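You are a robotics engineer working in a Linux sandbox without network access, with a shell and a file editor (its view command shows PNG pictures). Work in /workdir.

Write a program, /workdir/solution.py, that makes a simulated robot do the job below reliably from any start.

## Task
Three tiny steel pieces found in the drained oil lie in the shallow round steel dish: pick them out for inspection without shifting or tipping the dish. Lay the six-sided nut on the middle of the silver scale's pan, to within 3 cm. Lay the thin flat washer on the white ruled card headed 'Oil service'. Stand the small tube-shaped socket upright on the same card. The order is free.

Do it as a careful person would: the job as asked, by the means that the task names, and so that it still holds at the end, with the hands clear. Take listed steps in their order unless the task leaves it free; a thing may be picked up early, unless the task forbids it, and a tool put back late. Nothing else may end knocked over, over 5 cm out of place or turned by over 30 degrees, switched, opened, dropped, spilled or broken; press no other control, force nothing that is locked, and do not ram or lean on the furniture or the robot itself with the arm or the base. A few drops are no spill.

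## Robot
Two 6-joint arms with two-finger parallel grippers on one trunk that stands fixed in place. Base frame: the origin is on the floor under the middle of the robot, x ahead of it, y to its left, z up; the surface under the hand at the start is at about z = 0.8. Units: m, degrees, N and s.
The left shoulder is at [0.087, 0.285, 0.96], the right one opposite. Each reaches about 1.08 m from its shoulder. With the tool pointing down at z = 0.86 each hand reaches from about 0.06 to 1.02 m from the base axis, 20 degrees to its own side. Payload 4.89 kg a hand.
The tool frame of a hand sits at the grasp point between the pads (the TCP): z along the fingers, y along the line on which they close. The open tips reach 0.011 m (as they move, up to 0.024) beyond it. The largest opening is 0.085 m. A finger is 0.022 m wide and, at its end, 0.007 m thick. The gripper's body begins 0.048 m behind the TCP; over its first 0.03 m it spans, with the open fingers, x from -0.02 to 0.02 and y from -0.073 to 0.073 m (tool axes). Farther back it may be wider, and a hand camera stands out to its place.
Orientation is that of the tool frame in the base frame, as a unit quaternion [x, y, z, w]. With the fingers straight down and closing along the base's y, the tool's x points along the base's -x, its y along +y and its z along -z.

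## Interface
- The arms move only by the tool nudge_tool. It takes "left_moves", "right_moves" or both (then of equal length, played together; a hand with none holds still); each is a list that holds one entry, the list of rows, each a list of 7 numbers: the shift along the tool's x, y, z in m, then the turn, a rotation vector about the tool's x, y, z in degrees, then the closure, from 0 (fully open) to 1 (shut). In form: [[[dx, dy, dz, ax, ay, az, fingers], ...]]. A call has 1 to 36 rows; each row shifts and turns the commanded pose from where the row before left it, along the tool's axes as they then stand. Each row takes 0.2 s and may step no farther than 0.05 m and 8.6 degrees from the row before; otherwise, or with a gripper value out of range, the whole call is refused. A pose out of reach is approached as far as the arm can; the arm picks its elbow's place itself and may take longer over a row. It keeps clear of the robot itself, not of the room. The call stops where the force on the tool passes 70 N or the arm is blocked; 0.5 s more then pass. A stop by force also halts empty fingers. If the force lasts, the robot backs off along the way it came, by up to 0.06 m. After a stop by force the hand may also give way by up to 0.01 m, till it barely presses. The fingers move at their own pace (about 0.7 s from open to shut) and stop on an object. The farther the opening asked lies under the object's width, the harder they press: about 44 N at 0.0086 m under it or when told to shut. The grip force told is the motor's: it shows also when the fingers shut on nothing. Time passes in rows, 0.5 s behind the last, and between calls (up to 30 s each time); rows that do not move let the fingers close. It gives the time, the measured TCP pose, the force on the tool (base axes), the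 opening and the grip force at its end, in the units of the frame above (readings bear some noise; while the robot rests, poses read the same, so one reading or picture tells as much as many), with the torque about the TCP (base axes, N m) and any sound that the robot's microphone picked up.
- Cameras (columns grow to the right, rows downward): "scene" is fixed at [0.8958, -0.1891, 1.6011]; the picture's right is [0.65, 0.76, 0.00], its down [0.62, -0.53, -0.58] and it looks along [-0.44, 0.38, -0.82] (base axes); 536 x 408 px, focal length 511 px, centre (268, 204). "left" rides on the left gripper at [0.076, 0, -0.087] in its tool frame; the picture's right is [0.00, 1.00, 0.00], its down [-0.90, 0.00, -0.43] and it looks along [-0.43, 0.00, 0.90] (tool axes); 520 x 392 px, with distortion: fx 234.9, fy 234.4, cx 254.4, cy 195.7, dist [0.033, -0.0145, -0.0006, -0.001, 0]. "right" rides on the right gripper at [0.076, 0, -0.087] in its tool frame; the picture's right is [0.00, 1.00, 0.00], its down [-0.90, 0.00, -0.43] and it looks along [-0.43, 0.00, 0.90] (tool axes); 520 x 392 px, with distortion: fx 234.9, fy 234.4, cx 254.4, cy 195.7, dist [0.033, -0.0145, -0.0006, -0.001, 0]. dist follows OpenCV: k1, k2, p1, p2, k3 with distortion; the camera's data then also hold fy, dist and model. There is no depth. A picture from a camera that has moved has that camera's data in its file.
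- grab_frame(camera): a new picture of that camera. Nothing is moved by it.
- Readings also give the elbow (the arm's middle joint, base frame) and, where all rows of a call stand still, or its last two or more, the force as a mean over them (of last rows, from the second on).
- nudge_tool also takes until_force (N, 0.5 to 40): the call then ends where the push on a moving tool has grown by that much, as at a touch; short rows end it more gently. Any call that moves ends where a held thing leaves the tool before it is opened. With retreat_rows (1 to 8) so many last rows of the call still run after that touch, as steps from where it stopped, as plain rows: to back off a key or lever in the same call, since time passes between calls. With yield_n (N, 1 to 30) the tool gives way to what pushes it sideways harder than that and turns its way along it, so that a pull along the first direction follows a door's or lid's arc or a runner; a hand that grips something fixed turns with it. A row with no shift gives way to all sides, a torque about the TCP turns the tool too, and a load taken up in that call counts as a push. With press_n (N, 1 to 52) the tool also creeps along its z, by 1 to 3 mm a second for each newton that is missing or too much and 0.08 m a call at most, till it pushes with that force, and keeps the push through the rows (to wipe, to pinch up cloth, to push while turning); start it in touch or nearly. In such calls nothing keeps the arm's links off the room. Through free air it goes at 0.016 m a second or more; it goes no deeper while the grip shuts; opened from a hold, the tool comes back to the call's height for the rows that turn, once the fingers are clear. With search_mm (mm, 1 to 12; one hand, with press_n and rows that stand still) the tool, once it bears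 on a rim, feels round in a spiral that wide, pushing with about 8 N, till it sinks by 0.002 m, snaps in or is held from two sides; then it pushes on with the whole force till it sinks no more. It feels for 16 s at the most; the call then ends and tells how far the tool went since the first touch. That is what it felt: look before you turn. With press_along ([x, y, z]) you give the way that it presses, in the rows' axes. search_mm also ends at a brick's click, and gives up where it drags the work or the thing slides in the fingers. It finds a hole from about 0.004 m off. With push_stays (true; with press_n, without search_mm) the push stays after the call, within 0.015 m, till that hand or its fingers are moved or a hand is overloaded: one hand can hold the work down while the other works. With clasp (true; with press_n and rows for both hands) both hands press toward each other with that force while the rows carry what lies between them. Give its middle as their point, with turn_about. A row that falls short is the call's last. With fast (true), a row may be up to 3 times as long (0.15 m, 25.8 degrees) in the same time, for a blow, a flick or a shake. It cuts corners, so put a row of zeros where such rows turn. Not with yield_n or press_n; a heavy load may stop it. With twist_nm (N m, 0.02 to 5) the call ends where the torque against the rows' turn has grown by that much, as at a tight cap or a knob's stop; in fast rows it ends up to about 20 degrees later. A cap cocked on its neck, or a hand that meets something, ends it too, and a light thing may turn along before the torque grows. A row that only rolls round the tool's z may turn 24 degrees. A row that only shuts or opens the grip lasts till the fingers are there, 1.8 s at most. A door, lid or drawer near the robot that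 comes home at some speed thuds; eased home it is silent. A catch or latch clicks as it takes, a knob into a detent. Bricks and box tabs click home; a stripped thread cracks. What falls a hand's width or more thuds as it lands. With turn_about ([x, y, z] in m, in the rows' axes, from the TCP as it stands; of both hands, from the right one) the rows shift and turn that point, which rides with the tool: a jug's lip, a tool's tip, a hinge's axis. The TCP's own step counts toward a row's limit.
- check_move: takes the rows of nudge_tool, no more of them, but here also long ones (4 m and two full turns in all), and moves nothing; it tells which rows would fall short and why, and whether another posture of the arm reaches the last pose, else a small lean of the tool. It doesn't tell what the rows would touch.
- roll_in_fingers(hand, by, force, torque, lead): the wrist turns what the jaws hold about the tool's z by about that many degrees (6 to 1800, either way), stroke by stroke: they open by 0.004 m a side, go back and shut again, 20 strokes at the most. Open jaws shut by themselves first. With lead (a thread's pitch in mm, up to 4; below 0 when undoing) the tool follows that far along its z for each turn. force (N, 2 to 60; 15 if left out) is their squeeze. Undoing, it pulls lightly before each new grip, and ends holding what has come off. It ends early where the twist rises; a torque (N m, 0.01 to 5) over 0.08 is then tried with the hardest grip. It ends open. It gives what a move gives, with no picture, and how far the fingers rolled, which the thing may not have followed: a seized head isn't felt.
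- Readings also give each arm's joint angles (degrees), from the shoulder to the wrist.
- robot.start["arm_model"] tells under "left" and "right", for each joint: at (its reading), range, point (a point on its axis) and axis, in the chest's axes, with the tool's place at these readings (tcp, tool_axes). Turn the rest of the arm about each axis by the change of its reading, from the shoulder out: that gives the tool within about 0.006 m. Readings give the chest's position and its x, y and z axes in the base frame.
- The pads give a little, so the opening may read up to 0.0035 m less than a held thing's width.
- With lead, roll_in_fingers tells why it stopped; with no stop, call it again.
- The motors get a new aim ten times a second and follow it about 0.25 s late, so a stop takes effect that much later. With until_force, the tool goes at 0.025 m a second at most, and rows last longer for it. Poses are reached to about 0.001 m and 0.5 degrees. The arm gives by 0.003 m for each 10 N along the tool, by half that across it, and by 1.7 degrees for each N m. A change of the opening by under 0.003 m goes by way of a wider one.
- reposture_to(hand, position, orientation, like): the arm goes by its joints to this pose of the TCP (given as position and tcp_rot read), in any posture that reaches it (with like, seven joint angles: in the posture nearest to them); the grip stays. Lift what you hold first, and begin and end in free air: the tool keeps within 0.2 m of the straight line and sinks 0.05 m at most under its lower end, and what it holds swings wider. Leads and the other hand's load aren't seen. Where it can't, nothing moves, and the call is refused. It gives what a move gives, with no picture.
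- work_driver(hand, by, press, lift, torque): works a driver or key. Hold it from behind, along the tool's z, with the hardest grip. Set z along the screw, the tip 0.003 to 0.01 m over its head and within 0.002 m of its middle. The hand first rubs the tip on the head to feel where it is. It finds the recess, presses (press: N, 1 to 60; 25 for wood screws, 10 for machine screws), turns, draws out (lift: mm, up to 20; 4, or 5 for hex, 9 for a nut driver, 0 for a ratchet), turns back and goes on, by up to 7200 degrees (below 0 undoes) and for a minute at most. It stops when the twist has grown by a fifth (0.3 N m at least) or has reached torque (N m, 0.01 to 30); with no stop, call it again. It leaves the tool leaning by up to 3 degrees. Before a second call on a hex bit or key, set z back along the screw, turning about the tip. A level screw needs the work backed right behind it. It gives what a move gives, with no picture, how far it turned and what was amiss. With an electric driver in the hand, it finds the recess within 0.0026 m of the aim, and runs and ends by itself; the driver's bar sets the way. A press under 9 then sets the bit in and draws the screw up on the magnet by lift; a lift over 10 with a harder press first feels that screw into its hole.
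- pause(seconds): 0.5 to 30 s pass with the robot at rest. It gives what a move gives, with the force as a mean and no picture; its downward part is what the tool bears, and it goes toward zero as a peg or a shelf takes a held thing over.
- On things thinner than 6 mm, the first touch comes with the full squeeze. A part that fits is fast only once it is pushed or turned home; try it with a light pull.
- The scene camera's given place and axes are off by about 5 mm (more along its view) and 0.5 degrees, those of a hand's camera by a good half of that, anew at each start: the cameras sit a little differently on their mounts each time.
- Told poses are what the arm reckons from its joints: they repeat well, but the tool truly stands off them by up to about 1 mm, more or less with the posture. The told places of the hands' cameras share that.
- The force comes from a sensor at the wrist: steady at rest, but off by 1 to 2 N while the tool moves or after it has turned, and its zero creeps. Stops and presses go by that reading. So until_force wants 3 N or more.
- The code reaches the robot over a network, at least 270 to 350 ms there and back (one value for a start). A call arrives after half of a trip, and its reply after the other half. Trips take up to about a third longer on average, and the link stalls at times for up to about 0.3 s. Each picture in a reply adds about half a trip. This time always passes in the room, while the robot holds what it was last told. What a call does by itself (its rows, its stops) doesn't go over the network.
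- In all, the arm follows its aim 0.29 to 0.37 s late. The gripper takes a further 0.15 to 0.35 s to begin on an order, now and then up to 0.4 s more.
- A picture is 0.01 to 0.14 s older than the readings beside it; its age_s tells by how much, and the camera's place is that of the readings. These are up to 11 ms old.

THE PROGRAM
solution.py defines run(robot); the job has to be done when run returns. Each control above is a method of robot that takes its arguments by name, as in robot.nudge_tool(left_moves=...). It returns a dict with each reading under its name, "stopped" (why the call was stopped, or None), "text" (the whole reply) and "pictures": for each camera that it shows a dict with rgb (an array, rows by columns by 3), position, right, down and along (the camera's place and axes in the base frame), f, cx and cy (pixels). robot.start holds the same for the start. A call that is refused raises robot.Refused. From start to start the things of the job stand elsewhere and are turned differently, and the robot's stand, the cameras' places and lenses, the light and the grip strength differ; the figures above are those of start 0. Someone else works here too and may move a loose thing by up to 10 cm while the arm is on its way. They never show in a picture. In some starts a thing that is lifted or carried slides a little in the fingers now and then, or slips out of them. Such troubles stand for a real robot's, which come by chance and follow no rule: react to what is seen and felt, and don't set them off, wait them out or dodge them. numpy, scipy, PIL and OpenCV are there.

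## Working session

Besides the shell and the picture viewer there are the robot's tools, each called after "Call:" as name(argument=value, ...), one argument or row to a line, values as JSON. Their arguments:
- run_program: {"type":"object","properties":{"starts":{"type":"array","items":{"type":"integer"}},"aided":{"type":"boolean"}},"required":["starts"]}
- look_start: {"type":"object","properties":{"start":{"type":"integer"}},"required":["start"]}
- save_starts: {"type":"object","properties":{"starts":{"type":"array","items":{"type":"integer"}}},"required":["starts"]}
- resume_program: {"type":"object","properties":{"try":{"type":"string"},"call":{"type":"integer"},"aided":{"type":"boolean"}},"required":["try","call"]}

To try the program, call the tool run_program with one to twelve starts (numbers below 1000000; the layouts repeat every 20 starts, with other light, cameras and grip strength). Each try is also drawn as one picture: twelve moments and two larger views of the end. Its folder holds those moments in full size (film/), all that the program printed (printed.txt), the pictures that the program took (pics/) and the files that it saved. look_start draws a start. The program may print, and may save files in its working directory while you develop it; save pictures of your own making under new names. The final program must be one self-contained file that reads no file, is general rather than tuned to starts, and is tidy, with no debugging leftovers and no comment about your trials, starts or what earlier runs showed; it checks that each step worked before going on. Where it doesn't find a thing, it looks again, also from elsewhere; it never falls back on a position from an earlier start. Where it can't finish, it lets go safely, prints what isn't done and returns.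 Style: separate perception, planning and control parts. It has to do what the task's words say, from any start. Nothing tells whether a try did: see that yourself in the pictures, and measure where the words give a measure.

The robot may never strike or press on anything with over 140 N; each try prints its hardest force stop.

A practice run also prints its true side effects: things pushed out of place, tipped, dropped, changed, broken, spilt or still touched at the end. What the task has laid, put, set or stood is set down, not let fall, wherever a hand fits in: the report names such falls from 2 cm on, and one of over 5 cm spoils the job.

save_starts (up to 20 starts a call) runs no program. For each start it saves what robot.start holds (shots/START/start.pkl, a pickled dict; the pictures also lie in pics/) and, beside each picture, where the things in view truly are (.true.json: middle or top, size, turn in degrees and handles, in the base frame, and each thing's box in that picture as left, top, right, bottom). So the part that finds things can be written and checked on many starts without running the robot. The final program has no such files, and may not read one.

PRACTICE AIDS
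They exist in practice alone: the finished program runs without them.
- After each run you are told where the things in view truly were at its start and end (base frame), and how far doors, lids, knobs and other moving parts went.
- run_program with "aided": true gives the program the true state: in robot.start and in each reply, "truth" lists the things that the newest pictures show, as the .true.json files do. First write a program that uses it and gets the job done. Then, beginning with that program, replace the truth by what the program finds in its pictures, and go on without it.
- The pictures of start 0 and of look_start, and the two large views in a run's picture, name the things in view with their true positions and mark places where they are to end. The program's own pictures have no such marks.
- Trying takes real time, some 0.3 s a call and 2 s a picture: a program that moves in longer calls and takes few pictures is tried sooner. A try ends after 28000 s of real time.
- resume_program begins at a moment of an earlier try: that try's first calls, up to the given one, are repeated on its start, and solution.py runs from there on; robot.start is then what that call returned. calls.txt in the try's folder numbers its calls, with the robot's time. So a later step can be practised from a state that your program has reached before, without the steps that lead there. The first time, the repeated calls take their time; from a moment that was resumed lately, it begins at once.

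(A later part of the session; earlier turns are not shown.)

```bash
cd /workdir && cat src/c_planning.py
```

```text
# ======================================================================================
# Planning
# ======================================================================================

ARM_BASE = np.array([0.06, 0.42])
CAMERA_OFFSET = np.array([0.076, 0.0, -0.087])
WRIST_BACK = 0.242
YAW_RANGE = (-150.0, 120.0)
TALL_Z, TALL_OVERHANG = TABLE_Z + 0.17, 0.045
HAND_RADIUS = 0.075
APPROACH = 0.036
CELL = 0.005
AMPLE_GAP, LEAST_GAP = 0.007, -0.002


@dataclass(frozen=True, eq=False)
class Pose:
    """A pose of the hand; a positive pitch leans the wrist toward `yaw`, away from the camera."""
    position: np.ndarray
    yaw: float = 0.0
    pitch: float = 0.0

    @property
    def rotation(self):
        return Rotation.from_euler("yz", [180 + self.pitch, self.yaw], degrees=True)

    @property
    def leans(self):
        return abs(self.pitch) > 5

    def carry(self, points):
        """Where points given in the tool's axes are."""
        return self.position + self.rotation.apply(points)

    def raised(self, by):
        return replace(self, position=self.position + by * UP)

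    def withdrawn(self, height):
        """Drawn back along the fingers till it is `height` higher."""
        tool = self.rotation.apply(UP)
        return replace(self, position=self.position + tool * height / tool[2])

    def tip_depth(self, opening):
        """How far the fingertips' lowest corner lies under the TCP."""
        lean = np.radians(abs(self.pitch))
        return tip_reach(opening) * np.cos(lean) + 0.011 * np.sin(lean)


@dataclass(frozen=True, eq=False)
class Contact:
    """The hand round a piece that rests on a surface, about to grip it or to let it go.

    `span` is the piece's width between the pads; `turn` is the change of pitch that rights it.
    """
    seen: Sighting
    pose: Pose
    span: float
    turn: float = 0.0
    penalty: float = 0.0
    play: float = 0.0

    @property
    def piece(self):
        return self.seen.thing

    @property
    def opening(self):
        return self.span + self.play


class Bench:
    """What is known of the table: the fixtures, the loose pieces and where the mat is bare."""

    def __init__(self):
        self.fixtures, self.pieces, self.empty_grips = {}, {}, []
        line = np.arange(-0.7, 0.7, CELL)
        self.cells = WORK_CENTRE + np.stack(np.meshgrid(line, line, indexing="ij"), axis=-1)
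        self.bare = np.zeros(self.cells.shape[:2], bool)
        self.table = np.ones(self.bare.shape, np.uint8)
        self.tall_distance = np.zeros(self.bare.shape)
        self.left_edge = np.inf

    def beyond(self, fixture, xy):
        """How far points lie outside a fixture's outline; below zero within it."""
        seen = self.fixtures.get(fixture)
        if seen is None:
            return np.full(np.shape(xy)[:-1], np.inf)
        own = (np.asarray(xy)[..., :2] - seen.centre[:2]) @ spin(seen.yaw).as_matrix()[:2, :2]
        over = np.abs(own) - fixture.half_size + fixture.corner
        return np.linalg.norm(over.clip(0), axis=-1) + over.max(axis=-1).clip(None, 0) - fixture.corner

    def covered(self, xy, margin=0.004):
        return np.min([self.beyond(fixture, xy) for fixture in (DISH, CARD, SCALE)], axis=0) < margin

    def cluttered(self, xy):
        """Where something other than a lost piece explains that no mat shows."""
        return (self.covered(xy) | (self.lookup(self.tall_distance, xy) < 0.015)
                | (self.lookup(self.table, xy) == 0))

    def ground(self, xy):
        """The height of the surface that a piece would rest on."""
        return TABLE_Z + np.select(
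            [self.beyond(DISH, xy) < DISH_FLOOR_RADIUS - DISH.corner,
             self.beyond(SCALE, xy) < 0, self.beyond(CARD, xy) < 0],
            [DISH_FLOOR_HEIGHT, SCALE.height, CARD.height])

    def add_overview(self, view):
        """Note where the mat is bare; any other large patch of the table counts as a tall thing."""
        self.bare |= view.sample(view.mat, at_height(self.cells, TABLE_Z)) > 0.7
        low = (self.bare | self.covered(self.cells, 0.03)).astype(np.uint8)
        low = cv2.morphologyEx(low, cv2.MORPH_OPEN, np.ones((3, 3), np.uint8))
        low = cv2.morphologyEx(low, cv2.MORPH_CLOSE, np.ones((9, 9), np.uint8))
        outlines = cv2.findContours(low, cv2.RETR_EXTERNAL, cv2.CHAIN_APPROX_SIMPLE)[0]
        if outlines:
            hull = cv2.convexHull(max(outlines, key=cv2.contourArea))
            self.table = cv2.fillConvexPoly(np.zeros_like(low), hull, 1)
            self.left_edge = self.cells[self.table > 0][:, 1].max() + CELL
            tall = cv2.morphologyEx(self.table & (1 - low), cv2.MORPH_OPEN, np.ones((7, 7), np.uint8))
            self.tall_distance = CELL * cv2.distanceTransform(1 - tall, cv2.DIST_L2, 5)

    def lookup(self, grid, points):
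        index = np.rint((points[..., :2] - self.cells[0, 0]) / CELL).astype(int)
        index = index.clip(0, len(grid) - 1)
        return grid[index[..., 0], index[..., 1]]

    def skyline(self, xy, radius):
        """The height that the fingertips must pass over to clear all within `radius`."""
        near_tall = self.lookup(self.tall_distance, xy) < HAND_RADIUS + TALL_OVERHANG
        tops = [np.where(near_tall, TALL_Z, TABLE_Z + 0.01)]
        tops += [np.where(self.beyond(fixture, xy) < radius, TABLE_Z + fixture.height + 0.002, 0)
                 for fixture in self.fixtures]
        tops += [np.where(apart(xy, seen.centre) < radius + 0.017, seen.centre[2] + 0.015, 0)
                 for seen in self.pieces.values()]
        return np.max(tops, axis=0)

    def off_tall(self, points):
        """How far each point lies from the foot of a tall thing that it does not pass over."""
        return np.where(points[:, 2] < TALL_Z, self.lookup(self.tall_distance, points), np.inf)

    def off_wall(self, points):
        """How far points lie from the dish's wall; below zero on its inner side."""
        dish = self.fixtures[DISH]
        foot = np.array([DISH_FLOOR_RADIUS + 0.003, TABLE_Z + DISH_FLOOR_HEIGHT])
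        wall = np.array([DISH.corner - 0.001, dish.centre[2]]) - foot
        section = np.column_stack([apart(points, dish.centre), points[:, 2]]) - foot
        share = (section @ wall / (wall @ wall)).clip(-0.5, 1)
        return np.copysign(np.linalg.norm(section - share[:, None] * wall, axis=1),
                           section @ [wall[1], -wall[0]])

    def in_sight(self, eye, point):
        return np.abs(self.off_wall(np.linspace(eye, point, 80))).min() > 0.005

    def gap(self, points, seen):
        """The least distance from the points to all that rises round a piece."""
        floor = surface_under(seen)
        off_wall = self.off_wall(points) * np.sign(self.off_wall(seen.centre[None]))
        through = (off_wall > -0.01) & (points[:, 2] < TABLE_Z + DISH.height)
        gaps = [np.where(through, off_wall, np.abs(off_wall)) - 0.0025]
        beside = (self.beyond(SCALE, points) if floor < TABLE_Z + SCALE.height - 0.002
                  else apart(points, self.on_scale(TARE_BUTTON)) - TARE_RADIUS)
        gaps.append(np.maximum(beside, points[:, 2] - TABLE_Z - SCALE.height - 0.004))
        if seen.thing is WASHER and floor < TABLE_Z + CARD.height / 2:
            gaps.append(np.maximum(self.beyond(CARD, points), points[:, 2] - floor).clip(0))
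        for piece, other in self.pieces.items():
            if piece is not seen.thing:
                own = other.rotation.inv().apply(points - other.centre)
                gap = np.maximum(np.hypot(own[:, 0], own[:, 1]) - piece.width / 2 - 0.001,
                                 np.abs(own[:, 2]) - piece.height / 2)
                gaps.append(gap.clip(0) if piece is WASHER else gap)
        return float(np.min(gaps))

    def on_scale(self, offset):
        scale = self.fixtures[SCALE]
        return scale.centre + scale.rotation.apply(offset)

    def plausible(self, seen):
        """False for the tare button, for another piece, and where grips have met nothing."""
        misses = sum(old.thing is seen.thing and apart(old.centre, seen.centre) < 0.003
                     for old in self.empty_grips)
        return (misses < 2 and apart(seen.centre, self.on_scale(TARE_BUTTON)) > TARE_RADIUS
                and not any(overlap(seen, other) for other in self.pieces.values()))

    def in_place(self, piece):
        seen = self.pieces.get(piece)
        if seen is None or seen.tipped:
            return False
        if piece is NUT:
            return apart(seen.centre, self.on_scale(PAN_MIDDLE)) < 0.018
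        return self.beyond(CARD, seen.centre) < -piece.width / 2 - 0.002


def destination(piece):
    return SCALE if piece is NUT else CARD


def surface_under(seen):
    return seen.centre[2] - resting_height(seen.thing, seen.tipped)


def arm_reach(z):
    """How far from the arm's base the upright hand gets at this height."""
    return 0.1 + np.sqrt(0.805 ** 2 - (z - 0.72) ** 2)


def box_points(low, high, spacing):
    lines = [np.linspace(a, b, 2 + int(abs(b - a) / spacing)) for a, b in zip(low, high)]
    return np.array(list(product(*lines)))


@lru_cache(maxsize=None)
def hand_points(opening, span):
    """Points of the closing fingers, and of the hand's body and camera, in the tool's axes."""
    tip = tip_reach(opening)
    boxes = finger_boxes(opening) + finger_boxes(span)[:1]
    finger = np.vstack([box_points((-half, inner, tip - near), (half, outer, tip - far),
                                   0.004 + near / 4) for half, inner, outer, near, far in boxes])
    body = [ring(0.045, 0.02)[0] - back * UP for back in np.arange(0.075, 0.2, 0.02)]
    camera = box_points((0.05, -0.026, -0.12), (0.105, 0.026, -0.072), 0.015)
    return np.vstack([finger, finger * [1, -1, 1]]), np.vstack(body + [camera])


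def wrist_points(pose):
    """Points on the undersides of the arm's three wrist joints."""
    tool = pose.rotation.apply(UP)
    last = pose.position - WRIST_BACK * tool
    reach = last[:2] - ARM_BASE
    bearing = np.arctan2(reach[1], reach[0]) + np.arcsin(min(0.134 / np.linalg.norm(reach), 1))
    leftward = heading(np.degrees(bearing) + 90)
    middle = last - 0.1 * unit(np.cross(tool, leftward))
    underside = ring(0.06, 0.03)[0] - 0.06 * UP
    return np.vstack([joint + underside for joint in (last, middle, middle + 0.127 * leftward)])


def past_edge(bench, pose):
    """How far the wrist stands out over the table's left edge, where a wall may be."""
    return wrist_points(pose)[:, 1].max() - bench.left_edge


def card_edge_penalty(bench, contact, fingers):
    """Fingertips that stand on the card's edge may tip it, and miss a washer that lies lower."""
    centre, radius = contact.seen.centre, WASHER.width / 2
    off_card = bench.beyond(CARD, centre)
    tips = fingers[fingers[:, 2] < TABLE_Z + CARD.height]
    if contact.piece is not WASHER or off_card < 0 or all(bench.beyond(CARD, tips) > 0.001):
        return 0.0
    gripped = centre + radius * heading(contact.pose.yaw + np.array([-90, 90]))
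    missed = bench.beyond(CARD, gripped).max() / (radius + off_card) if off_card < radius else 1
    return 0.006 + 0.03 * missed


def merit(bench, contact):
    """How good a contact is, chiefly by the room round the hand; -inf if there is none."""
    pose, before = contact.pose, contact.pose.withdrawn(APPROACH)
    fingers, body = map(pose.carry, hand_points(contact.opening, contact.span))
    wrist = np.vstack([wrist_points(pose), wrist_points(before)])
    points = np.vstack([fingers, body, wrist])
    off_tall = bench.off_tall(points)
    stretch = apart(before.carry(-WRIST_BACK * UP), ARM_BASE)
    if (wrist[:, 1].max() > bench.left_edge or off_tall.min() == 0
            or apart(wrist, ARM_BASE).min() < 0.1 or stretch > arm_reach(TABLE_Z + 0.12)):
        return -np.inf
    gap = min(bench.gap(points, contact.seen), wrist[:, 2].min() - TABLE_Z - 0.06,
              body[:, 2].min() - surface_under(contact.seen) - 0.005)
    if gap < LEAST_GAP:
        return -np.inf
    off_table = 1 - bench.lookup(bench.table, wrist).mean() if pose.pitch else 0.0
    return (min(gap, AMPLE_GAP) + 1.5 * min(gap, 0) + min(off_tall.min() - TALL_OVERHANG, 0)
            - contact.penalty - 0.005 * off_table - card_edge_penalty(bench, contact, fingers))


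def ranked(bench, contacts):
    """The contacts for which there is room, the best first."""
    merits = np.array([merit(bench, contact) for contact in contacts])
    return [contacts[i] for i in np.argsort(-merits) if merits[i] > -np.inf]


def usable_yaws(yaws):
    yaws = (np.asarray(yaws, float) + 180) % 360 - 180
    return yaws[(yaws >= YAW_RANGE[0]) & (yaws <= YAW_RANGE[1])]


def grasp_attitudes(seen):
    """Ways to hold a piece; the hand leans toward the top of a tipped one to right it."""
    piece = seen.thing
    corners = piece.width / np.cos(np.pi / piece.flats) if piece.flats else piece.width
    if seen.tipped:
        for top, pitch in product((0, 180) if piece.flats else (0,), (-40, -32, 50, 58)):
            for yaw in usable_yaws([seen.yaw + top + 180 * (pitch < 0)]):
                yield Contact(seen, Pose(seen.centre, yaw, pitch), corners, -np.copysign(90, pitch))
        ways = [((0, 180), corners, 0.012), ((90, 270), piece.height, 0.014)]
    elif piece.flats:
        ways = [(range(0, 360, 60), piece.width, 0.0), (range(0, 360, 15), corners, 0.004)]
    else:
        ways = [(range(0, 360, 10), piece.width, 0.0)]
    for (turns, span, penalty), pitch in product(ways, (0, -15, 15, -30, 30, 45)):
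        for yaw in usable_yaws(seen.yaw + np.array(turns)):
            yield Contact(seen, Pose(seen.centre, yaw, pitch), span,
                          penalty=penalty + 0.004 * bool(pitch) + 1e-4 * abs(pitch))


def grasp_shifts(grasp):
    """(shift, penalty) for the TCP along its heading, such that the pads cover the piece."""
    lean = np.radians(abs(grasp.pose.pitch))
    if not lean:
        shifts = 0.001 * np.array([0, -4, 4, -6, 6, -8, 8, -9.5, 9.5])
        return list(zip(shifts, 0.4 * np.abs(shifts) + 60 * shifts ** 2))
    middle = resting_height(grasp.piece, grasp.seen.tipped)
    corner = tip_reach(grasp.span) * np.sin(lean) - 0.011 * np.cos(lean)
    past_corner = (max(0.022 * np.cos(lean) - 0.010, 0.006) if grasp.turn
                   else min(middle / 2 / np.tan(lean), 0.011 - middle * np.tan(lean)))
    return [(np.sign(grasp.pose.pitch) * (corner + past_corner), 0.0)]


def plan_grasp(bench, seen, failed=()):
    """The best way, unlike those that failed, to set the open fingers down round a piece."""
    contacts = []
    for grasp in grasp_attitudes(seen):
        yaw, pitch = grasp.pose.yaw, grasp.pose.pitch
        repeats = sum(apart(old.seen.centre, seen.centre) < 0.01 and abs(old.pose.yaw - yaw) < 25
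                      and abs(old.pose.pitch - pitch) < 20 for old in failed)
        for (shift, cost), play in product(grasp_shifts(grasp), (0.011, 0.007, 0.005)):
            pose = Pose(at_height(seen.centre + shift * heading(yaw), surface_under(seen)), yaw, pitch)
            penalty = cost + 0.4 * (0.011 - play) + 0.006 * repeats + 1e-5 * abs(yaw)
            contacts.append(replace(grasp, pose=pose.raised(pose.tip_depth(grasp.span + play)),
                                    play=play, penalty=grasp.penalty + penalty))
    return next(iter(ranked(bench, contacts)), None)


def goal_spots(bench, piece):
    """(spot, penalty) for a piece; the socket likes the half of the card farther from the dish."""
    if piece is NUT:
        return [(bench.on_scale(PAN_MIDDLE), 0.0)]
    card = bench.fixtures[CARD]
    away = heading(card.yaw)
    away *= np.copysign(1, away @ (card.centre - bench.fixtures[DISH].centre))
    liked = 0.022 if piece is SOCKET else -0.022
    spots = [(card.centre + along * away, 0.05 * abs(along - liked))
             for along in (-0.04, -0.022, 0.0, 0.022, 0.04)]
    others = [seen for other, seen in bench.pieces.items() if other is not piece]
    return [(spot, penalty) for spot, penalty in spots
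            if all(apart(spot, seen.centre) > 0.032 for seen in others)]


def release_at(grasp, spot, yaw, penalty):
    """The contact that leaves a gripped piece on a spot, with the hand turned to `yaw`."""
    seen, held_at = grasp.seen, grasp.pose
    tipped = seen.tipped and not grasp.turn
    resting = Sighting(grasp.piece, spot + resting_height(grasp.piece, tipped) * UP,
                       yaw + (30 if grasp.turn else seen.yaw - held_at.yaw), 0.0, tipped)
    in_hand = held_at.rotation.inv().apply(seen.centre - held_at.position) * [1, 0, 1]
    pose = Pose(spot, yaw, held_at.pitch + grasp.turn)
    position = resting.centre - pose.rotation.apply(in_hand)
    position[2] = max(position[2], spot[2] + pose.tip_depth(grasp.span))
    return replace(grasp, seen=resting, pose=replace(pose, position=position), penalty=penalty)


def plan_release(bench, grasp):
    """The best way to set a gripped piece on its goal: upright, or else ready to be righted."""
    def will_do(release):
        following = release.seen.tipped and plan_grasp(bench, release.seen)
        return not release.seen.tipped or (following and following.turn)

    contacts = [release_at(grasp, spot, yaw, penalty + 1e-5 * abs(yaw)) for (spot, penalty), yaw
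                in product(goal_spots(bench, grasp.piece), usable_yaws(np.arange(0, 360, 10)))]
    return next(filter(will_do, ranked(bench, contacts)), None)


def upright_place(bench, pose):
    """The nearest place where a leaning hand may be set upright."""
    over = past_edge(bench, replace(pose, pitch=0.0)) if pose.leans else 0.0
    return pose.position - [0.0, 1.3 * max(over, 0.0), 0.0]


def plan_route(bench, start, end, hang):
    """Waypoints that rise, pass upright over all in the way with `hang` to spare, and sink."""
    first, last = upright_place(bench, start), upright_place(bench, end)
    count = 2 + int(apart(first, last) / 0.01)
    places, yaws = np.linspace(first, last, count), np.linspace(start.yaw, end.yaw, count)
    needed = bench.skyline(places, 0.04) + tip_reach(0) + hang + 0.006
    if start.leans or end.leans:
        needed[:] = max(needed.max(), TABLE_Z + 0.12)
    heights = np.maximum((needed - 0.8 * apart(places[:, None], places)).max(axis=1), places[:, 2])
    route = [Pose(place, yaw) for place, yaw in zip(at_height(places, heights), yaws)]
    return [replace(start, position=at_height(start.position, heights[0])),
            replace(route[0], pitch=start.pitch), *route, replace(route[-1], pitch=end.pitch),
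            replace(end, position=at_height(end.position, heights[-1])), end]


def viewpoint(bench, target, height, yaw, lean, aside=0.0):
    """A free, upright pose from which the camera sees `target` about `lean` off the vertical."""
    hand = np.vstack(hand_points(WIDE_OPEN, WIDE_OPEN))
    for z, leeway in ((TABLE_Z + height, 0.06), (max(TABLE_Z + height, TALL_Z + 0.03), 0.5)):
        back = (z - CAMERA_OFFSET[2] - TABLE_Z) * np.tan(np.radians(lean)) - CAMERA_OFFSET[0]
        wanted = at_height(target, z) - back * heading(yaw) + aside * heading(yaw + 90)
        places = at_height(disc(wanted, leeway, 0.01), z)
        places = places[apart(places, ARM_BASE) <= arm_reach(z)]
        for place in places[np.argsort(apart(places, wanted))]:
            pose = Pose(place, yaw)
            if past_edge(bench, pose) <= 0 and all(bench.off_tall(pose.carry(hand)) > TALL_OVERHANG):
                return pose
    return None


def viewing_yaw(bench, spot):
    """The heading for a close look: toward the dish where its rim would hide the spot."""
    if not -0.01 < bench.beyond(DISH, spot) < 0.03:
        return 0.0
    x, y = bench.fixtures[DISH].centre[:2] - spot[:2]
    return float(np.clip(np.degrees(np.arctan2(y, x)), -75, 45))


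def resting_pose(bench, pose):
    """The nearest pose that has the fingertips on open, bare mat."""
    spots = disc(pose.position, 0.3, 0.02)
    around = spots[:, None] + ring(0.05, 0.03)[0][:, :2]
    is_open = ((bench.lookup(bench.bare, around).mean(axis=1) > 0.8)
               & (bench.skyline(spots, 0.06) < TABLE_Z + 0.011)
               & (spots[:, 1] - pose.position[1] + past_edge(bench, pose) <= 0))
    spot = spots[np.argmin(apart(spots, pose.position) + ~is_open)]
    return replace(pose, position=at_height(spot, TABLE_Z + pose.tip_depth(0)))


def sweep_spots():
    """Places whose overviews together take in the whole work area."""
    return [WORK_CENTRE + shift for shift in
            ((0, 0), (-0.13, 0.2), (-0.13, -0.2), (0.15, -0.2), (0.15, 0.2))]


def fixture_spots(bench):
    """Places whose close looks take in the fixtures and what lies tight beside them."""
    own = {DISH: [(0, 0, 0), *(0.08 * heading(np.arange(0, 360, 60)))],
           CARD: list(product((-0.04, 0.04), (-0.025, 0.025), (0,))),
           SCALE: list(product((-0.1, -0.033, 0.033, 0.1), (-0.07, 0, 0.07), (0,)))}
    return [spot for fixture, seen in bench.fixtures.items()
            for spot in seen.centre + seen.rotation.apply(own[fixture])]
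```

```bash
cd /workdir && cat src/d_control.py; cat dev/build.sh; ls dev runs* 2>/dev/null
```

```text
# ======================================================================================
# Control
# ======================================================================================

PARKED = Pose(np.array([0.42, -0.45, 1.1]))
HIGH, CLOSE = 0.23, 0.078
SURVEY_REACH = 0.055
LENIENT = 0.82
SLIP_LAG = 0.07
TOUCH_FORCE = 3.0
FREE_STEP, CARRY_STEP, TURN_STEP, FINGER_STEP = 0.045, 0.022, 7.5, 0.0037
MOST_ROWS = 36
MOST_TRIES = 9


class Setback(Exception):
    """A step did not work out; it may be tried again."""


class Hindrance(Setback):
    """A setback that another try at once is unlikely to overcome."""


class Arm:
    """Moves one arm through poses given in the base frame."""

    def __init__(self, robot, side):
        self.robot, self.side, self.reading, self.asked = robot, side, robot.start, WIDE_OPEN

    @property
    def rotation(self):
        return Rotation.from_quat(self.reading[f"{self.side}_tcp_rot"])

    @property
    def pose(self):
        _, closing, tool = self.rotation.as_matrix().T
        yaw = np.degrees(np.arctan2(-closing[0], closing[1]))
        return Pose(np.array(self.reading[f"{self.side}_position"], float), yaw,
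                    np.degrees(np.arctan2(-tool @ heading(yaw), -tool[2])))

    @property
    def opening(self):
        return self.reading[f"{self.side}_width"]

    def play(self, steps, **options):
        """Play (shift, turn, opening) steps; gives why they were stopped, or None."""
        rows = [[*map(float, shift), *map(float, turn), float(np.clip(1 - opening / WIDE_OPEN, 0, 1))]
                for shift, turn, opening in steps]
        for first in range(0, len(rows), MOST_ROWS):
            moves = {f"{self.side}_moves": [rows[first:first + MOST_ROWS]]}
            try:
                self.reading = self.robot.nudge_tool(**moves, **options)
            except self.robot.Refused as refusal:
                raise Setback(f"a move was refused: {refusal}") from refusal
            if self.reading["stopped"]:
                return self.reading["stopped"]
        return None

    def follow(self, waypoints, step, **options):
        """Go through the waypoints, easing in and out; gives why it was stopped, or None."""
        path = np.array([[*p.position, p.yaw, p.pitch] for p in (self.pose, *waypoints)])
        legs = np.diff(path, axis=0)
        rows = np.maximum(np.linalg.norm(legs[:, :3], axis=1) / step,
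                          np.linalg.norm(legs[:, 3:], axis=1) / TURN_STEP)
        marks = np.concatenate([[0], np.cumsum(rows + 1e-9)])
        paces = np.array([0.5] + [1.0] * int(marks[-1]) + [0.4, 0.1])
        position, rotation, steps = path[0, :3], self.rotation, []
        for mark in np.cumsum(paces) / paces.sum() * marks[-1]:
            *place, yaw, pitch = (np.interp(mark, marks, column) for column in path.T)
            pose = Pose(np.array(place), yaw, pitch)
            steps.append((rotation.inv().apply(pose.position - position),
                          (rotation.inv() * pose.rotation).as_rotvec(degrees=True), self.asked))
            position, rotation = pose.position, pose.rotation
        return self.play(steps, **options)

    def feel_to(self, pose, step):
        """Move toward a pose until something is touched; tells whether it was."""
        return self.follow([pose], step, until_force=TOUCH_FORCE) is not None

    def draw_back(self, height):
        """Back out along the fingers and on upward, also if a held thing is lost on the way."""
        out = self.pose.withdrawn(min(height, APPROACH))
        goal = out.raised(max(height - APPROACH, 0))
        if self.follow([out, goal], 0.01):
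            self.follow([goal], 0.01)

    def ease_fingers(self, opening, sink=0.0):
        """Sink the hand, then change the opening in the least steps that the gripper follows."""
        count = max(int(abs(opening - self.asked) / FINGER_STEP), 1)
        openings = [*np.linspace(self.asked, opening, count + 1)[1:], opening, opening]
        steps = [(self.rotation.inv().apply(-sink * UP), np.zeros(3), self.asked)]
        steps += [(np.zeros(3), np.zeros(3), each) for each in openings]
        self.asked = opening
        if self.play(steps):
            self.play(steps[-3:])

    def holds(self, grasp):
        return -min(0.6 * grasp.piece.squeeze, 0.0045) < self.opening - grasp.span < 0.004

    def finger_corners(self):
        tip = tip_reach(self.opening)
        return [self.pose.position + self.rotation.apply(
                    list(product((-half, half), (side * inner, side * outer), (tip - near, tip - far))))
                for (half, inner, outer, near, far), side in product(finger_boxes(self.opening), (-1, 1))]


class Job:
    """The whole job, done with the left hand and its camera."""

    def __init__(self, robot):
        self.robot, self.arm, self.bench = robot, Arm(robot, "left"), Bench()
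        self.mount = np.zeros(6)
        self.overviews = []
        self.held = None
        self.failed_grasps = []
        self.last_place = {}
        self.set_down = set()

    # ---- moving and looking

    def travel(self, pose):
        start = self.arm.pose
        hang = max(self.held.piece.height, self.held.piece.width / 2) if self.held else 0.0
        route = plan_route(self.bench, start, pose, hang)
        stopped = self.arm.follow(route, CARRY_STEP if self.held else FREE_STEP)
        self.check_grip(start)
        if stopped or np.linalg.norm(self.arm.pose.position - pose.position) > 0.006:
            raise Setback(f"the hand did not arrive ({stopped or 'out of reach'})")

    def check_grip(self, came_from):
        """A slip is felt late, so a lost piece is sought a little way back."""
        if self.held and not self.arm.holds(self.held):
            piece, self.held = self.held.piece, None
            back = came_from.position - self.arm.pose.position
            self.last_place[piece] = (self.arm.pose.position
                                      + back * SLIP_LAG / max(np.linalg.norm(back), SLIP_LAG))
            raise Setback(f"the {piece.name} slipped out of the fingers")

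    def look(self):
        picture = self.robot.grab_frame(camera="left")["pictures"]["left"]
        return View(picture, self.mount, self.arm.finger_corners())

    def look_from_scene(self):
        return View(self.robot.grab_frame(camera="scene")["pictures"]["scene"])

    def look_at(self, target, height, yaw, lean, aside=0.0):
        pose = viewpoint(self.bench, target, height, yaw, lean, aside)
        if pose is None:
            raise Setback("there is no free place to look from")
        short = TABLE_Z + CLOSE - self.arm.pose.position[2]
        if short > 0.01:
            self.arm.draw_back(short)
        if not self.held:
            self.arm.asked = WIDE_OPEN
        self.travel(pose)
        return self.look()

    def overview(self, target):
        view = self.look_at(target, HIGH, 0, 12)
        self.overviews.append(view)
        self.bench.add_overview(view)
        return view

    # ---- finding things

    def fixture_hints(self, fixture):
        """Places worth a look for a fixture, the likeliest first."""
        known = self.bench.fixtures.get(fixture)
        if known:
            yield known.centre
        sources = [self.look_from_scene]
        sources += [lambda spot=spot: self.overview(spot) for spot in sweep_spots()]
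        if self.overviews:
            sources.insert(0, lambda: self.overviews[-1])
        for source in sources:
            seen = find_fixture(fixture, source(), strictness=0.7)
            if seen:
                yield seen.centre

    def locate_fixture(self, fixture):
        for strictness in (1.0, LENIENT):
            for hint in self.fixture_hints(fixture):
                view = self.overview(hint)
                seen = find_fixture(fixture, view, hint, 0.06, strictness)
                if seen:
                    self.bench.fixtures[fixture] = seen
                    self.bench.add_overview(view)
                    return seen
        raise Setback(f"the {fixture.name} was not found")

    def calibrate_camera(self):
        """Learn how the camera sits on the hand from views of the card all round."""
        card = self.locate_fixture(CARD)
        views = [self.overviews[-1]] + [self.look_at(card.centre, 0.1, *how) for how in
                                        ((-75, 13, 0.02), (0, 20, -0.04), (75, 15, 0.0))]
        cards = [find_fixture(CARD, view, card.centre, 0.025, LENIENT) for view in views]
        if not all(cards):
            raise Setback("the card moved while it was being looked at")
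        mount, misfit = calibrate(views, cards)
        if misfit > 0.0004:
            raise Setback("the views of the card do not agree")
        self.mount = mount
        for view in self.overviews:
            view.set_mount(mount)
        for fixture, known in self.bench.fixtures.items():
            view = min(reversed(self.overviews), key=lambda v: round(apart(v.eye, known.centre), 1))
            self.bench.fixtures[fixture] = find_fixture(fixture, view, known.centre, 0.025) or known

    def survey(self, spot, turn=0.0, strictness=1.0):
        """Look closely at a spot from three sides and note which pieces lie there."""
        bench, yaw = self.bench, viewing_yaw(self.bench, spot) + turn
        sides = (-55, 0, 55) if self.arm.pose.yaw < yaw else (55, 0, -55)
        views = [self.look_at(spot, CLOSE, yaw + side, 13 if side else 18) for side in sides]
        bench.pieces = {piece: seen for piece, seen in bench.pieces.items()
                        if apart(seen.centre, spot) > SURVEY_REACH}
        elsewhere = [*bench.pieces, self.held and self.held.piece]
        candidates = [pose for piece in PIECES if piece not in elsewhere for pose in
                      piece_candidates(views, piece, spot, SURVEY_REACH + 0.003, bench.ground)]
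        for seen in best_arrangement(list(filter(bench.plausible, candidates)), strictness):
            self.note(seen)
        return views

    def note(self, seen):
        self.bench.pieces[seen.thing], self.last_place[seen.thing] = seen, seen.centre

    def piece_hints(self, piece):
        """Places worth a close look for a piece, the likeliest first."""
        bench = self.bench
        last = self.last_place.get(piece, bench.fixtures[DISH].centre)
        if bench.beyond(DISH, last) < -0.005:
            yield bench.fixtures[DISH].centre
        elif piece in bench.pieces or bench.covered(last):
            yield last
        nearby = [spot for spot in specks(self.overview(last), bench.cluttered)
                  if apart(spot, last) < 0.2]
        yield from nearby[:3]
        yield last
        self.locate_fixture(DISH)
        yield from sorted(fixture_spots(bench), key=lambda spot: apart(spot, last))
        for spot in sweep_spots():
            yield from specks(self.overview(spot), bench.cluttered)[:3]

    def search_at(self, piece, spot, *manner):
        """Survey a spot, and again if the ground there is in doubt or the piece lies to one side."""
        bench, dish = self.bench, self.bench.fixtures[DISH]
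        views = self.survey(spot, *manner)
        if apart(spot, dish.centre) < 0.02:
            if not any(still_there(view, dish) for view in views):
                self.survey(self.locate_fixture(DISH).centre, *manner)
        elif piece in bench.pieces:
            centre = bench.pieces[piece].centre
            at_card_edge = abs(bench.beyond(CARD, centre)) < 0.025
            if at_card_edge:
                self.locate_fixture(CARD)
            if at_card_edge or apart(spot, centre) > 0.025:
                self.survey(centre, *manner)
        return piece in bench.pieces

    def locate_piece(self, piece, turn):
        for strictness in (1.0, LENIENT):
            looked = []
            for hint in self.piece_hints(piece):
                in_reach = apart(hint, ARM_BASE) < arm_reach(TABLE_Z)
                if in_reach and all(apart(hint, spot) > 0.025 for spot in looked):
                    looked.append(hint)
                    if self.search_at(piece, hint, turn, strictness):
                        return self.bench.pieces[piece]
        self.bench.empty_grips.clear()
        raise Hindrance(f"the {piece.name} was not found")

    def glimpse(self, expected, reach):
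        """The piece as a new picture shows it near its expected pose; None if it is not there."""
        view = self.look()
        if not self.bench.in_sight(view.eye, expected.centre):
            return expected
        seen = refine_piece([view], expected, reach)
        return seen if seen.score >= GLANCE_SCORE else None

    # ---- handling pieces

    def reach_round(self, grasp):
        """Set the open fingers on the surface round a piece; tells how early they touched."""
        arm, name = self.arm, grasp.piece.name
        arm.asked = grasp.opening
        self.travel(grasp.pose.withdrawn(APPROACH))
        for height in (APPROACH, 0.01):
            if arm.feel_to(grasp.pose.withdrawn(height), 0.003):
                raise Setback(f"the fingers met something over the {name}")
            if not self.glimpse(grasp.seen, 0.002):
                raise Setback(f"the {name} is no longer where it was seen")
        for _ in range(2):
            if not arm.feel_to(grasp.pose.withdrawn(-0.006), 0.0013):
                raise Setback(f"the fingers found no surface under the {name}")
            early = arm.pose.position[2] - grasp.pose.position[2]
            if early < 0.0012:
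                break
        beside_card = 0 < self.bench.beyond(CARD, grasp.seen.centre) < 0.03
        middle = resting_height(grasp.piece, grasp.seen.tipped)
        if early > min(middle + 0.0008 + CARD.height * beside_card, 0.005):
            raise Setback(f"the fingers met something beside the {name}")
        return early

    def pick(self, grasp):
        """Grip a piece, with the fingertips on the surface only if it is thin, and lift it."""
        arm, piece = self.arm, grasp.piece
        early = self.reach_round(grasp)
        if piece is not WASHER:
            clearance = 0.004 if piece is SOCKET and not grasp.seen.tipped else 0.0015
            arm.draw_back(float(np.clip(clearance - early, 0.0007, clearance)))
        arm.ease_fingers(grasp.span - piece.squeeze, 0.0008 if piece is WASHER else 0.0)
        if not arm.holds(grasp):
            self.bench.empty_grips.append(grasp.seen)
            arm.ease_fingers(grasp.opening)
            raise Setback(f"the fingers did not get hold of the {piece.name}")
        self.held = replace(grasp, pose=replace(grasp.pose, position=arm.pose.position))
        self.set_down.discard(piece)
        del self.bench.pieces[piece]
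        if grasp.pose.pitch:
            arm.draw_back(APPROACH)
            self.check_grip(grasp.pose)

    def lower(self, pose):
        """Lower the held piece till it bears; it may hang lower in the fingers than it did."""
        arm, slack = self.arm, self.held.piece.height + 0.002
        touched = arm.feel_to(pose.raised(0.006), 0.0025)
        for _ in range(4):
            self.check_grip(pose)
            before = arm.pose.position[2] if touched else np.inf
            touched = arm.feel_to(pose.raised(-0.008), 0.0013)
            early = arm.pose.position[2] - pose.position[2]
            if not touched or early < 0.002 or before - arm.pose.position[2] < 0.001:
                break
        self.check_grip(pose)
        return touched and early < slack

    def let_go(self):
        grasp, self.held = self.held, None
        self.last_place[grasp.piece] = self.arm.pose.position
        self.arm.ease_fingers(grasp.opening)
        self.arm.draw_back(0.04)

    def deliver(self):
        """Carry the held piece to its goal, set it down and see that it rests there."""
        bench, piece = self.bench, self.held.piece
        fixture = destination(piece)
        for attempt in range(3):
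            if attempt:
                self.survey(self.locate_fixture(fixture).centre)
            release = plan_release(bench, self.held)
            if release is None:
                continue
            self.travel(release.pose.raised(0.04))
            in_doubt = not attempt and not release.pose.pitch
            if in_doubt and not still_there(self.look(), bench.fixtures[fixture]):
                continue
            if self.lower(release.pose):
                break
        else:
            raise Hindrance(f"there is no room for the {piece.name} on the {fixture.name}")
        self.let_go()
        self.set_down.add(piece)
        resting = self.glimpse(release.seen, 0.005)
        if resting:
            self.note(resting)

    def free_hand(self):
        """Set down whatever is held on the nearest level, open place and lift the hand."""
        if self.held:
            try:
                pose = resting_pose(self.bench, self.arm.pose)
                self.travel(pose.raised(0.04))
                self.lower(pose)
            except Setback:
                if self.held:
                    self.arm.feel_to(self.arm.pose.raised(-0.3), 0.003)
            if self.held:
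                self.let_go()
        short = TABLE_Z + CLOSE - self.arm.pose.position[2]
        if short > 0.003:
            self.arm.draw_back(short)

    def handle(self, piece, tries):
        """Bring one piece to its goal; each new try looks and grips from another side."""
        seen = self.locate_piece(piece, (0.0, -20.0, 20.0)[tries % 3])
        if self.done(piece):
            return
        grasp = plan_grasp(self.bench, seen, self.failed_grasps)
        if grasp is None:
            raise Hindrance(f"there is no room for the fingers round the {piece.name}")
        try:
            self.pick(grasp)
        except Setback:
            self.failed_grasps.append(grasp)
            raise
        self.deliver()

    # ---- the job

    def done(self, piece):
        return piece in self.set_down and self.bench.in_place(piece)

    def prepare(self):
        Arm(self.robot, "right").follow([PARKED], FREE_STEP)
        for step in (lambda: self.locate_fixture(SCALE), lambda: self.locate_fixture(DISH),
                     self.calibrate_camera):
            for tries_left in (2, 1, 0):
                try:
                    step()
                    break
                except Setback:
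                    if not tries_left:
                        raise

    def inspect(self):
        """Look afresh at the scale and the card with what lies on them."""
        self.locate_fixture(SCALE)
        self.survey(self.bench.on_scale(PAN_MIDDLE))
        self.survey(self.locate_fixture(CARD).centre)

    def work(self):
        self.prepare()
        order, tries, inspected = list(PIECES), dict.fromkeys(PIECES, 0), False
        while True:
            waiting = [piece for piece in order if not self.done(piece) and tries[piece] < MOST_TRIES]
            if not waiting:
                if inspected:
                    return
                self.inspect()
                inspected = True
                continue
            piece, inspected = waiting[0], False
            try:
                self.handle(piece, tries[piece])
            except Setback as setback:
                print(f"Trying again: {setback}.")
                self.free_hand()
                if isinstance(setback, Hindrance):
                    tries[piece] += 3
                if isinstance(setback, Hindrance) or tries[piece] % 3 == 2:
                    order.append(order.pop(order.index(piece)))
            tries[piece] += 1

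    def withdraw(self):
        self.free_hand()
        self.arm.draw_back(TABLE_Z + HIGH - self.arm.pose.position[2])


def run(robot):
    job = Job(robot)
    for stage in (job.work, job.withdraw):
        try:
            stage()
        except Setback as setback:
            print(f"Stopped: {setback}.")
    for piece in PIECES:
        state = "Done" if job.done(piece) else "Not done"
        print(f"{state}: the {piece.name} on the {destination(piece).name}.")
cd /workdir; cat src/?_*.py > solution.py; for h in "$@"; do cat dev/$h.py >> solution.py; done; python -c "import solution"; rm -rf __pycache__
dev:
base.py
build.sh
collect1.py
crop.py
ed.py
edge.py
ends.py
exp1.py
exp2.py
fx.pkl
harness.py
lib.py
m.png
m_scene0.png
m_scene1.png
m_scene2.png
m_scene3.png
mont.py
ortho.py
pc.pkl
pc2.pkl
slip.py
src_v1
t1.py
t10.py
t11.py
t12.py
t13.py
t14.py
t15.py
t16.py
t17.py
t18.py
t2.py
t3.py
t4.py
t5.py
t6.py
t7.py
t8.py
t9.py
tr.py

runs:
002_start0
003_start0
004_start21
004_start22
004_start23
004_start24
004_start25
004_start26
004_start27
004_start28
004_start29
004_start30
005_start22
005_start24
005_start25
005_start27
006_start31
006_start32
006_start38
006_start39
007_start31
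007_start38
008_start23
008_start31
008_start39
009_start21
009_start22
009_start24
009_start25
009_start27
009_start28
012_start0
012_start13
012_start14
012_start15
012_start16
012_start17
012_start21
012_start22
012_start24
012_start25
012_start27
012_start28
013_start14
013_start22
013_start24
013_start25
014_start22
014_start24
014_start25
014_start27
015_start13
015_start14
015_start15
015_start24
015_start25
016_start14
016_start17
016_start27
```

```bash
cd /workdir && cat dev/t14.py; echo ------; cat dev/t18.py; echo -----; cat dev/ed.py; echo ----; cat dev/harness.py; echo ----; cat dev/edge.py; echo ---; cat dev/slip.py; echo ---; cat dev/ends.py; echo ---; cat dev/t6.py
```

```text
from t6 import *
import glob
ims=[]
for d in sys.argv[1:]:
    L=load(d); b=mkb(L[12])
    for v in L[:12]:
        if v['cam']=='left' and v['p'][2]>1.02: b.add_overview(mkv(v,L[-1]['mount']))
    im=np.dstack([b.bare*200,b.table*90,(b.tall_distance==0)*255]).astype('u1'); im=cv2.resize(im,None,fx=2,fy=2,interpolation=0)
    px=lambda p:tuple(int(x) for x in ((np.array(p[:2])-b.cells[0,0])/CELL*2)[::-1])
    j=L[12]['T']['measuring jug']; c=np.array(j['centre'])-0.0265*heading(j['yaw'])
    cv2.circle(im,px(c),24,(255,255,255),1); cv2.circle(im,px(j['handles'][0]),3,(255,255,255),1)
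    for y in (0.5,0.6,0.7): cv2.line(im,px((0.2,y)),px((0.3,y)),(255,255,255),1)
    pts=c+ring(0.06,0.01)[0]; print(d,'max dist of jug rim from tall',b.lookup(b.tall_distance,pts).max().round(3),'left edge',b.cells[b.table>0][:,1].max().round(3))
    ims.append(im[100:480,100:520])
while len(ims)%3: ims.append(ims[0]*0)
cv2.imwrite('m.png',np.vstack([np.hstack(ims[i:i+3]) for i in range(0,len(ims),3)]))
------
from t6 import *
import glob,os,time
for d in sorted(glob.glob('/workdir/runs/012_*')+glob.glob('/workdir/runs/006_*')):
    L=load(os.path.basename(d)); b=mkb(L[12]); E=[]
    for v in L:
        if v['cam']=='left' and v['p'][2]>1.02: b.add_overview(mkv(v)); E.append(round(float(b.left_edge),3))
    o=[]
    for spot in (b.on_scale(PAN_MIDDLE),b.fixtures[CARD].centre,b.fixtures[DISH].centre):
        for y,l in ((-55,13),(0,18),(55,13)):
            p=viewpoint(b,spot,CLOSE,y,l); w=spot+(0.076-0.165*np.tan(np.radians(l)))*heading(y)
            o.append(f"{1e3*apart(p.position,w):.0f}{'H' if p.position[2]>.9 else ''}{'S' if b.skyline(p.position[None],.04)[0]>.9 else ''}")
    print(d[-3:],E,' '.join(o))
-----
def sub(f,a,b):
    s=open(f).read(); assert s.count(a)==1,(f,a[:50],s.count(a)); open(f,'w').write(s.replace(a,b))
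def between(f,a,b,new):
    s=open(f).read(); i=s.index(a); j=s.index(b,i); open(f,'w').write(s[:i]+new+s[j:])
A,B,C,D=[f'/workdir/src/{x}.py' for x in ('a_facts','b_perception','c_planning','d_control')]
----


# ---------------- dev harness (logging only)
import pickle as _pk, time as _tm
_LOG=[]; _F=[None]; _T={}; _J=[None]
def _note(*a):
    j=_J[0]; print(f"{j.arm.reading['clock']:6.1f}",*a,file=_F[0],flush=True)
def _truth(r):
    t=r.get('truth')
    if t is None: return
    for x in (t['things'] if isinstance(t,dict) else t):
        k=x['name']; h=_J[0] and _J[0].held and _J[0].held.piece
        if k in _T and k in ('nut','washer','wrench socket','index card','steel parts dish','measuring jug','kitchen scale') and not (h and h.name in k):
            if np.linalg.norm(np.array(x['centre'])-_T[k]['centre'])>0.0025: _note('  MOVED',k,_T[k]['centre'],x['centre'],x.get('tilt'))
        _T[k]=x
def _fmt(x):
    if isinstance(x,Sighting):
        t=_T.get({'socket':'wrench socket','card':'index card','dish':'steel parts dish','scale':'kitchen scale'}.get(x.thing.name,x.thing.name))
        return f"<{x.thing.name} {np.round(x.centre,4)} y{x.yaw:.0f} s{x.score:.2f}{' TIPPED' if x.tipped else ''}"+(f" err{np.round((x.centre-t['centre'])*1e3,1)} tilt{t['tilt']}" if t else '')+'>'
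    if isinstance(x,Pose): return f"P({np.round(x.position,4)},{x.yaw:.0f},{x.pitch:.0f})"
    if isinstance(x,Contact): return f"C({_fmt(x.pose)},span{x.span:.4f},play{x.play},turn{x.turn},off{apart(x.pose.position,x.seen.centre):.3f},r{apart(x.seen.centre,_J[0].bench.fixtures[DISH].centre):.3f})"
    if isinstance(x,(Piece,Fixture)): return x.name
    if isinstance(x,list) and len(x)<4 and all(isinstance(v,Sighting) for v in x): return ' '.join(map(_fmt,x))
    if isinstance(x,dict): return ' '.join(_fmt(v) for v in x.values())
    if isinstance(x,tuple): return '('+','.join(_fmt(v) for v in x)+')'
    if isinstance(x,(np.ndarray,float)): return str(np.round(x,4))
    if isinstance(x,(bool,int,str,type(None),np.bool_)): return str(x)
    return '.'
_TAG=['']
def _wrap(owner,name):
    f=getattr(owner,name) if owner else globals()[name]
    def g(*a,**k):
        _TAG.append(name)
        try: r=f(*a,**k)
        except Setback as e: _note(name,'!!',e); raise
        finally: _TAG.pop()
        _note(name,*[s for s in map(_fmt,a) if s!='.' and name not in('best_arrangement','pick','deliver','plan_grasp','plan_release')],'->',_fmt(r)); return r
    if owner: setattr(owner,name,g)
    else: globals()[name]=g
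for _n in ('locate_fixture','pick','lower','deliver','calibrate_camera','survey'): _wrap(Job,_n)
for _n in ('calibrate','best_arrangement','plan_grasp','plan_release'): _wrap(None,_n)
def _glimpse(self,e,reach,_f=Job.glimpse):
    _TAG.append('glimpse'); r=_f(self,e,reach); _TAG.pop(); _LOG[-1]['exp']=(e.thing.name,e.centre,e.yaw,e.tipped); _note('glimpse',_fmt(r) if r else 'NONE '+_fmt(e)); return r
Job.glimpse=_glimpse
class _Robot:
    def __init__(s,r): s.r=r; s.start=r.start; s.Refused=r.Refused; _truth(r.start)
    def __getattr__(s,k): return getattr(s.r,k)
    def nudge_tool(s,**k):
        r=s.r.nudge_tool(**k); _truth(r); h=_J[0].held and _J[0].held.piece; t=h and _T.get({'socket':'wrench socket'}.get(h.name,h.name))
        _note('      mv',len(list(k.values())[0][0]),r['left_position'],r['left_force'],r['left_width'],r['left_finger_force'],(r['stopped'] or '')[:60],*((np.round(np.array(t['centre'])-r['left_position'],4),t['tilt']) if t else ()))
        return r
    def grab_frame(s,camera):
        r=s.r.grab_frame(camera=camera); _truth(r); j=_J[0]
        _LOG.append(dict(tag='/'.join(_TAG[1:]),cam=camera,pic=r['pictures'][camera],T=dict(_T),p=j.arm.pose.position,q=j.arm.rotation.as_quat(),w=j.arm.opening,mount=j.mount,t=j.arm.reading['clock'],held=j.held and j.held.piece.name,fix={f.name:(v.centre,v.yaw) for f,v in j.bench.fixtures.items()}))
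        return r
_init=Job.__init__
def _i(s,r): _init(s,r); _J[0]=s
Job.__init__=_i
_run=run
def run(robot):
    _F[0]=open('log.txt','w'); t=_tm.process_time()
    try: _run(_Robot(robot))
    finally: _note('cpu',_tm.process_time()-t); _pk.dump(_LOG,open('views.pkl','wb')); b=_J[0].bench; cv2.imwrite('map.png',np.dstack([b.bare*255,b.table*90,(b.tall_distance==0)*255]).astype('u1'))
----

# dev only: set a piece down on the card's edge first, and let the program recover it
MOST_TRIES=40
_PLAN={'washer':[0.001,0.003,0.005,0.007,0.010,0.014,-0.003],'nut':[0.002,0.006],'socket':[0.002,0.006]}
_goal_spots=goal_spots; _NOW=[None]
def goal_spots(bench,piece):
    if _NOW[0] is None: return _goal_spots(bench,piece)
    card=bench.fixtures[CARD]; away=heading(card.yaw); away*=np.copysign(1,away@(card.centre-bench.fixtures[DISH].centre))
    side=np.cross(UP,away)*(1 if len(_PLAN[piece.name])%2 else -1)
    return [(card.centre-0.03*away+(0.038+_NOW[0])*side,0.0)]
def _deliver(self,_f=Job.deliver):
    p=_PLAN[self.held.piece.name]; _NOW[0]=p.pop(0) if p else None; _note('PUT',self.held.piece.name,_NOW[0])
    try: _f(self)
    finally: _NOW[0]=None
Job.deliver=_deliver
---

# dev only: open the fingers in mid-carry to practise the recovery
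_RNG=[None]; _LEFT={'socket':3,'nut':3,'washer':3}; MOST_TRIES=18
_nudge=_Robot.nudge_tool
def _slipping(s,**k):
    j=_J[0]
    if _RNG[0] is None: _RNG[0]=np.random.default_rng(int(s.start['pictures']['scene']['rgb'].sum())+SEED)
    g=_RNG[0]
    if j.held and _TAG[-1]=='deliver' and 'left_moves' in k and len(k['left_moves'][0])>7 and _LEFT[j.held.piece.name] and np.abs(np.array(k['left_moves'][0])[:,:3]).sum()>0.03:
        _LEFT[j.held.piece.name]-=1
        rows=[list(r) for r in k['left_moves'][0]]; n=len(rows)
        i=int(g.integers(0,min(n,5))) if g.random()<0.6 else int(g.integers(0,n-1))
        f=rows[0][6]; rows=(rows+[[0]*6+[f] for _ in range(5)])[:i+5]
        for r in rows[i:]: r[6]=float(1-(j.held.span+0.006)/0.085)
        _note('DROP',j.held.piece.name,i,n)
        _nudge(s,left_moves=[rows]); r=dict(_nudge(s,left_moves=[[[0]*6+[f]]*3])); r['stopped']='dropped'
        t=_T[{'socket':'wrench socket'}.get(j.held.piece.name,j.held.piece.name)]
        _note('LANDED',t['centre'],'tilt',t['tilt'],'r',apart(t['centre'],_T['steel parts dish']['centre']).round(3))
        return r
    return _nudge(s,**k)
_Robot.nudge_tool=_slipping
SEED=0
---
import sys,pickle,glob,numpy as np,collections
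for d in sorted(glob.glob(f'/workdir/runs/{sys.argv[1]}_*')):
    try: L=pickle.load(open(d+'/views.pkl','rb'))
    except Exception as e: print(d,e); continue
    a,b=L[8]['T'],L[-1]['T']; c=lambda T,k: np.array(T[k].get('centre',T[k].get('top')))
    print(d[-3:],'t',round(L[-1]['t']),'dish',(1e3*np.linalg.norm(c(a,'steel parts dish')-c(b,'steel parts dish'))).round(1),'card',(1e3*np.linalg.norm(c(a,'index card')-c(b,'index card'))).round(1),
      *[f"{k[-6:]}:{1e3*np.linalg.norm((c(b,k)-c(b,g))[:2]):.0f}/{b[k]['tilt']}" for k,g in (('wrench socket','index card'),('nut','kitchen scale pan'),('washer','index card'))])
    print('    ',dict(collections.Counter(l.strip().replace('Trying again: the ','') for l in open(d+'/printed.txt') if not l.startswith('Done'))))
---
from lib import *
import pickle,sys
def load(d): return pickle.load(open(f'/workdir/runs/{d}/views.pkl','rb'))
def fc(v):
    tip=tip_reach(v['w']); R=Rotation.from_quat(v['q'])
    return [v['p']+R.apply(list(product((-h,h),(s*i,s*o),(tip-n,tip-f)))) for (h,i,o,n,f),s in product(finger_boxes(v['w']),(-1,1))]
def mkv(v,mount=None): return View(v['pic'],v['mount'] if mount is None else mount,fc(v)) if v['cam']=='left' else View(v['pic'])
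FX={'dish':DISH,'card':CARD,'scale':SCALE}
def mkb(v):
    b=Bench(); b.fixtures={FX[k]:Sighting(FX[k],c,y,1) for k,(c,y) in v['fix'].items()}; return b
if __name__=='__main__':
    L=load(sys.argv[1])
    for i,v in enumerate(L): print(i,v['tag'],v['cam'],round(v['t'],1),np.round(v['p'],3),v['held'])
```

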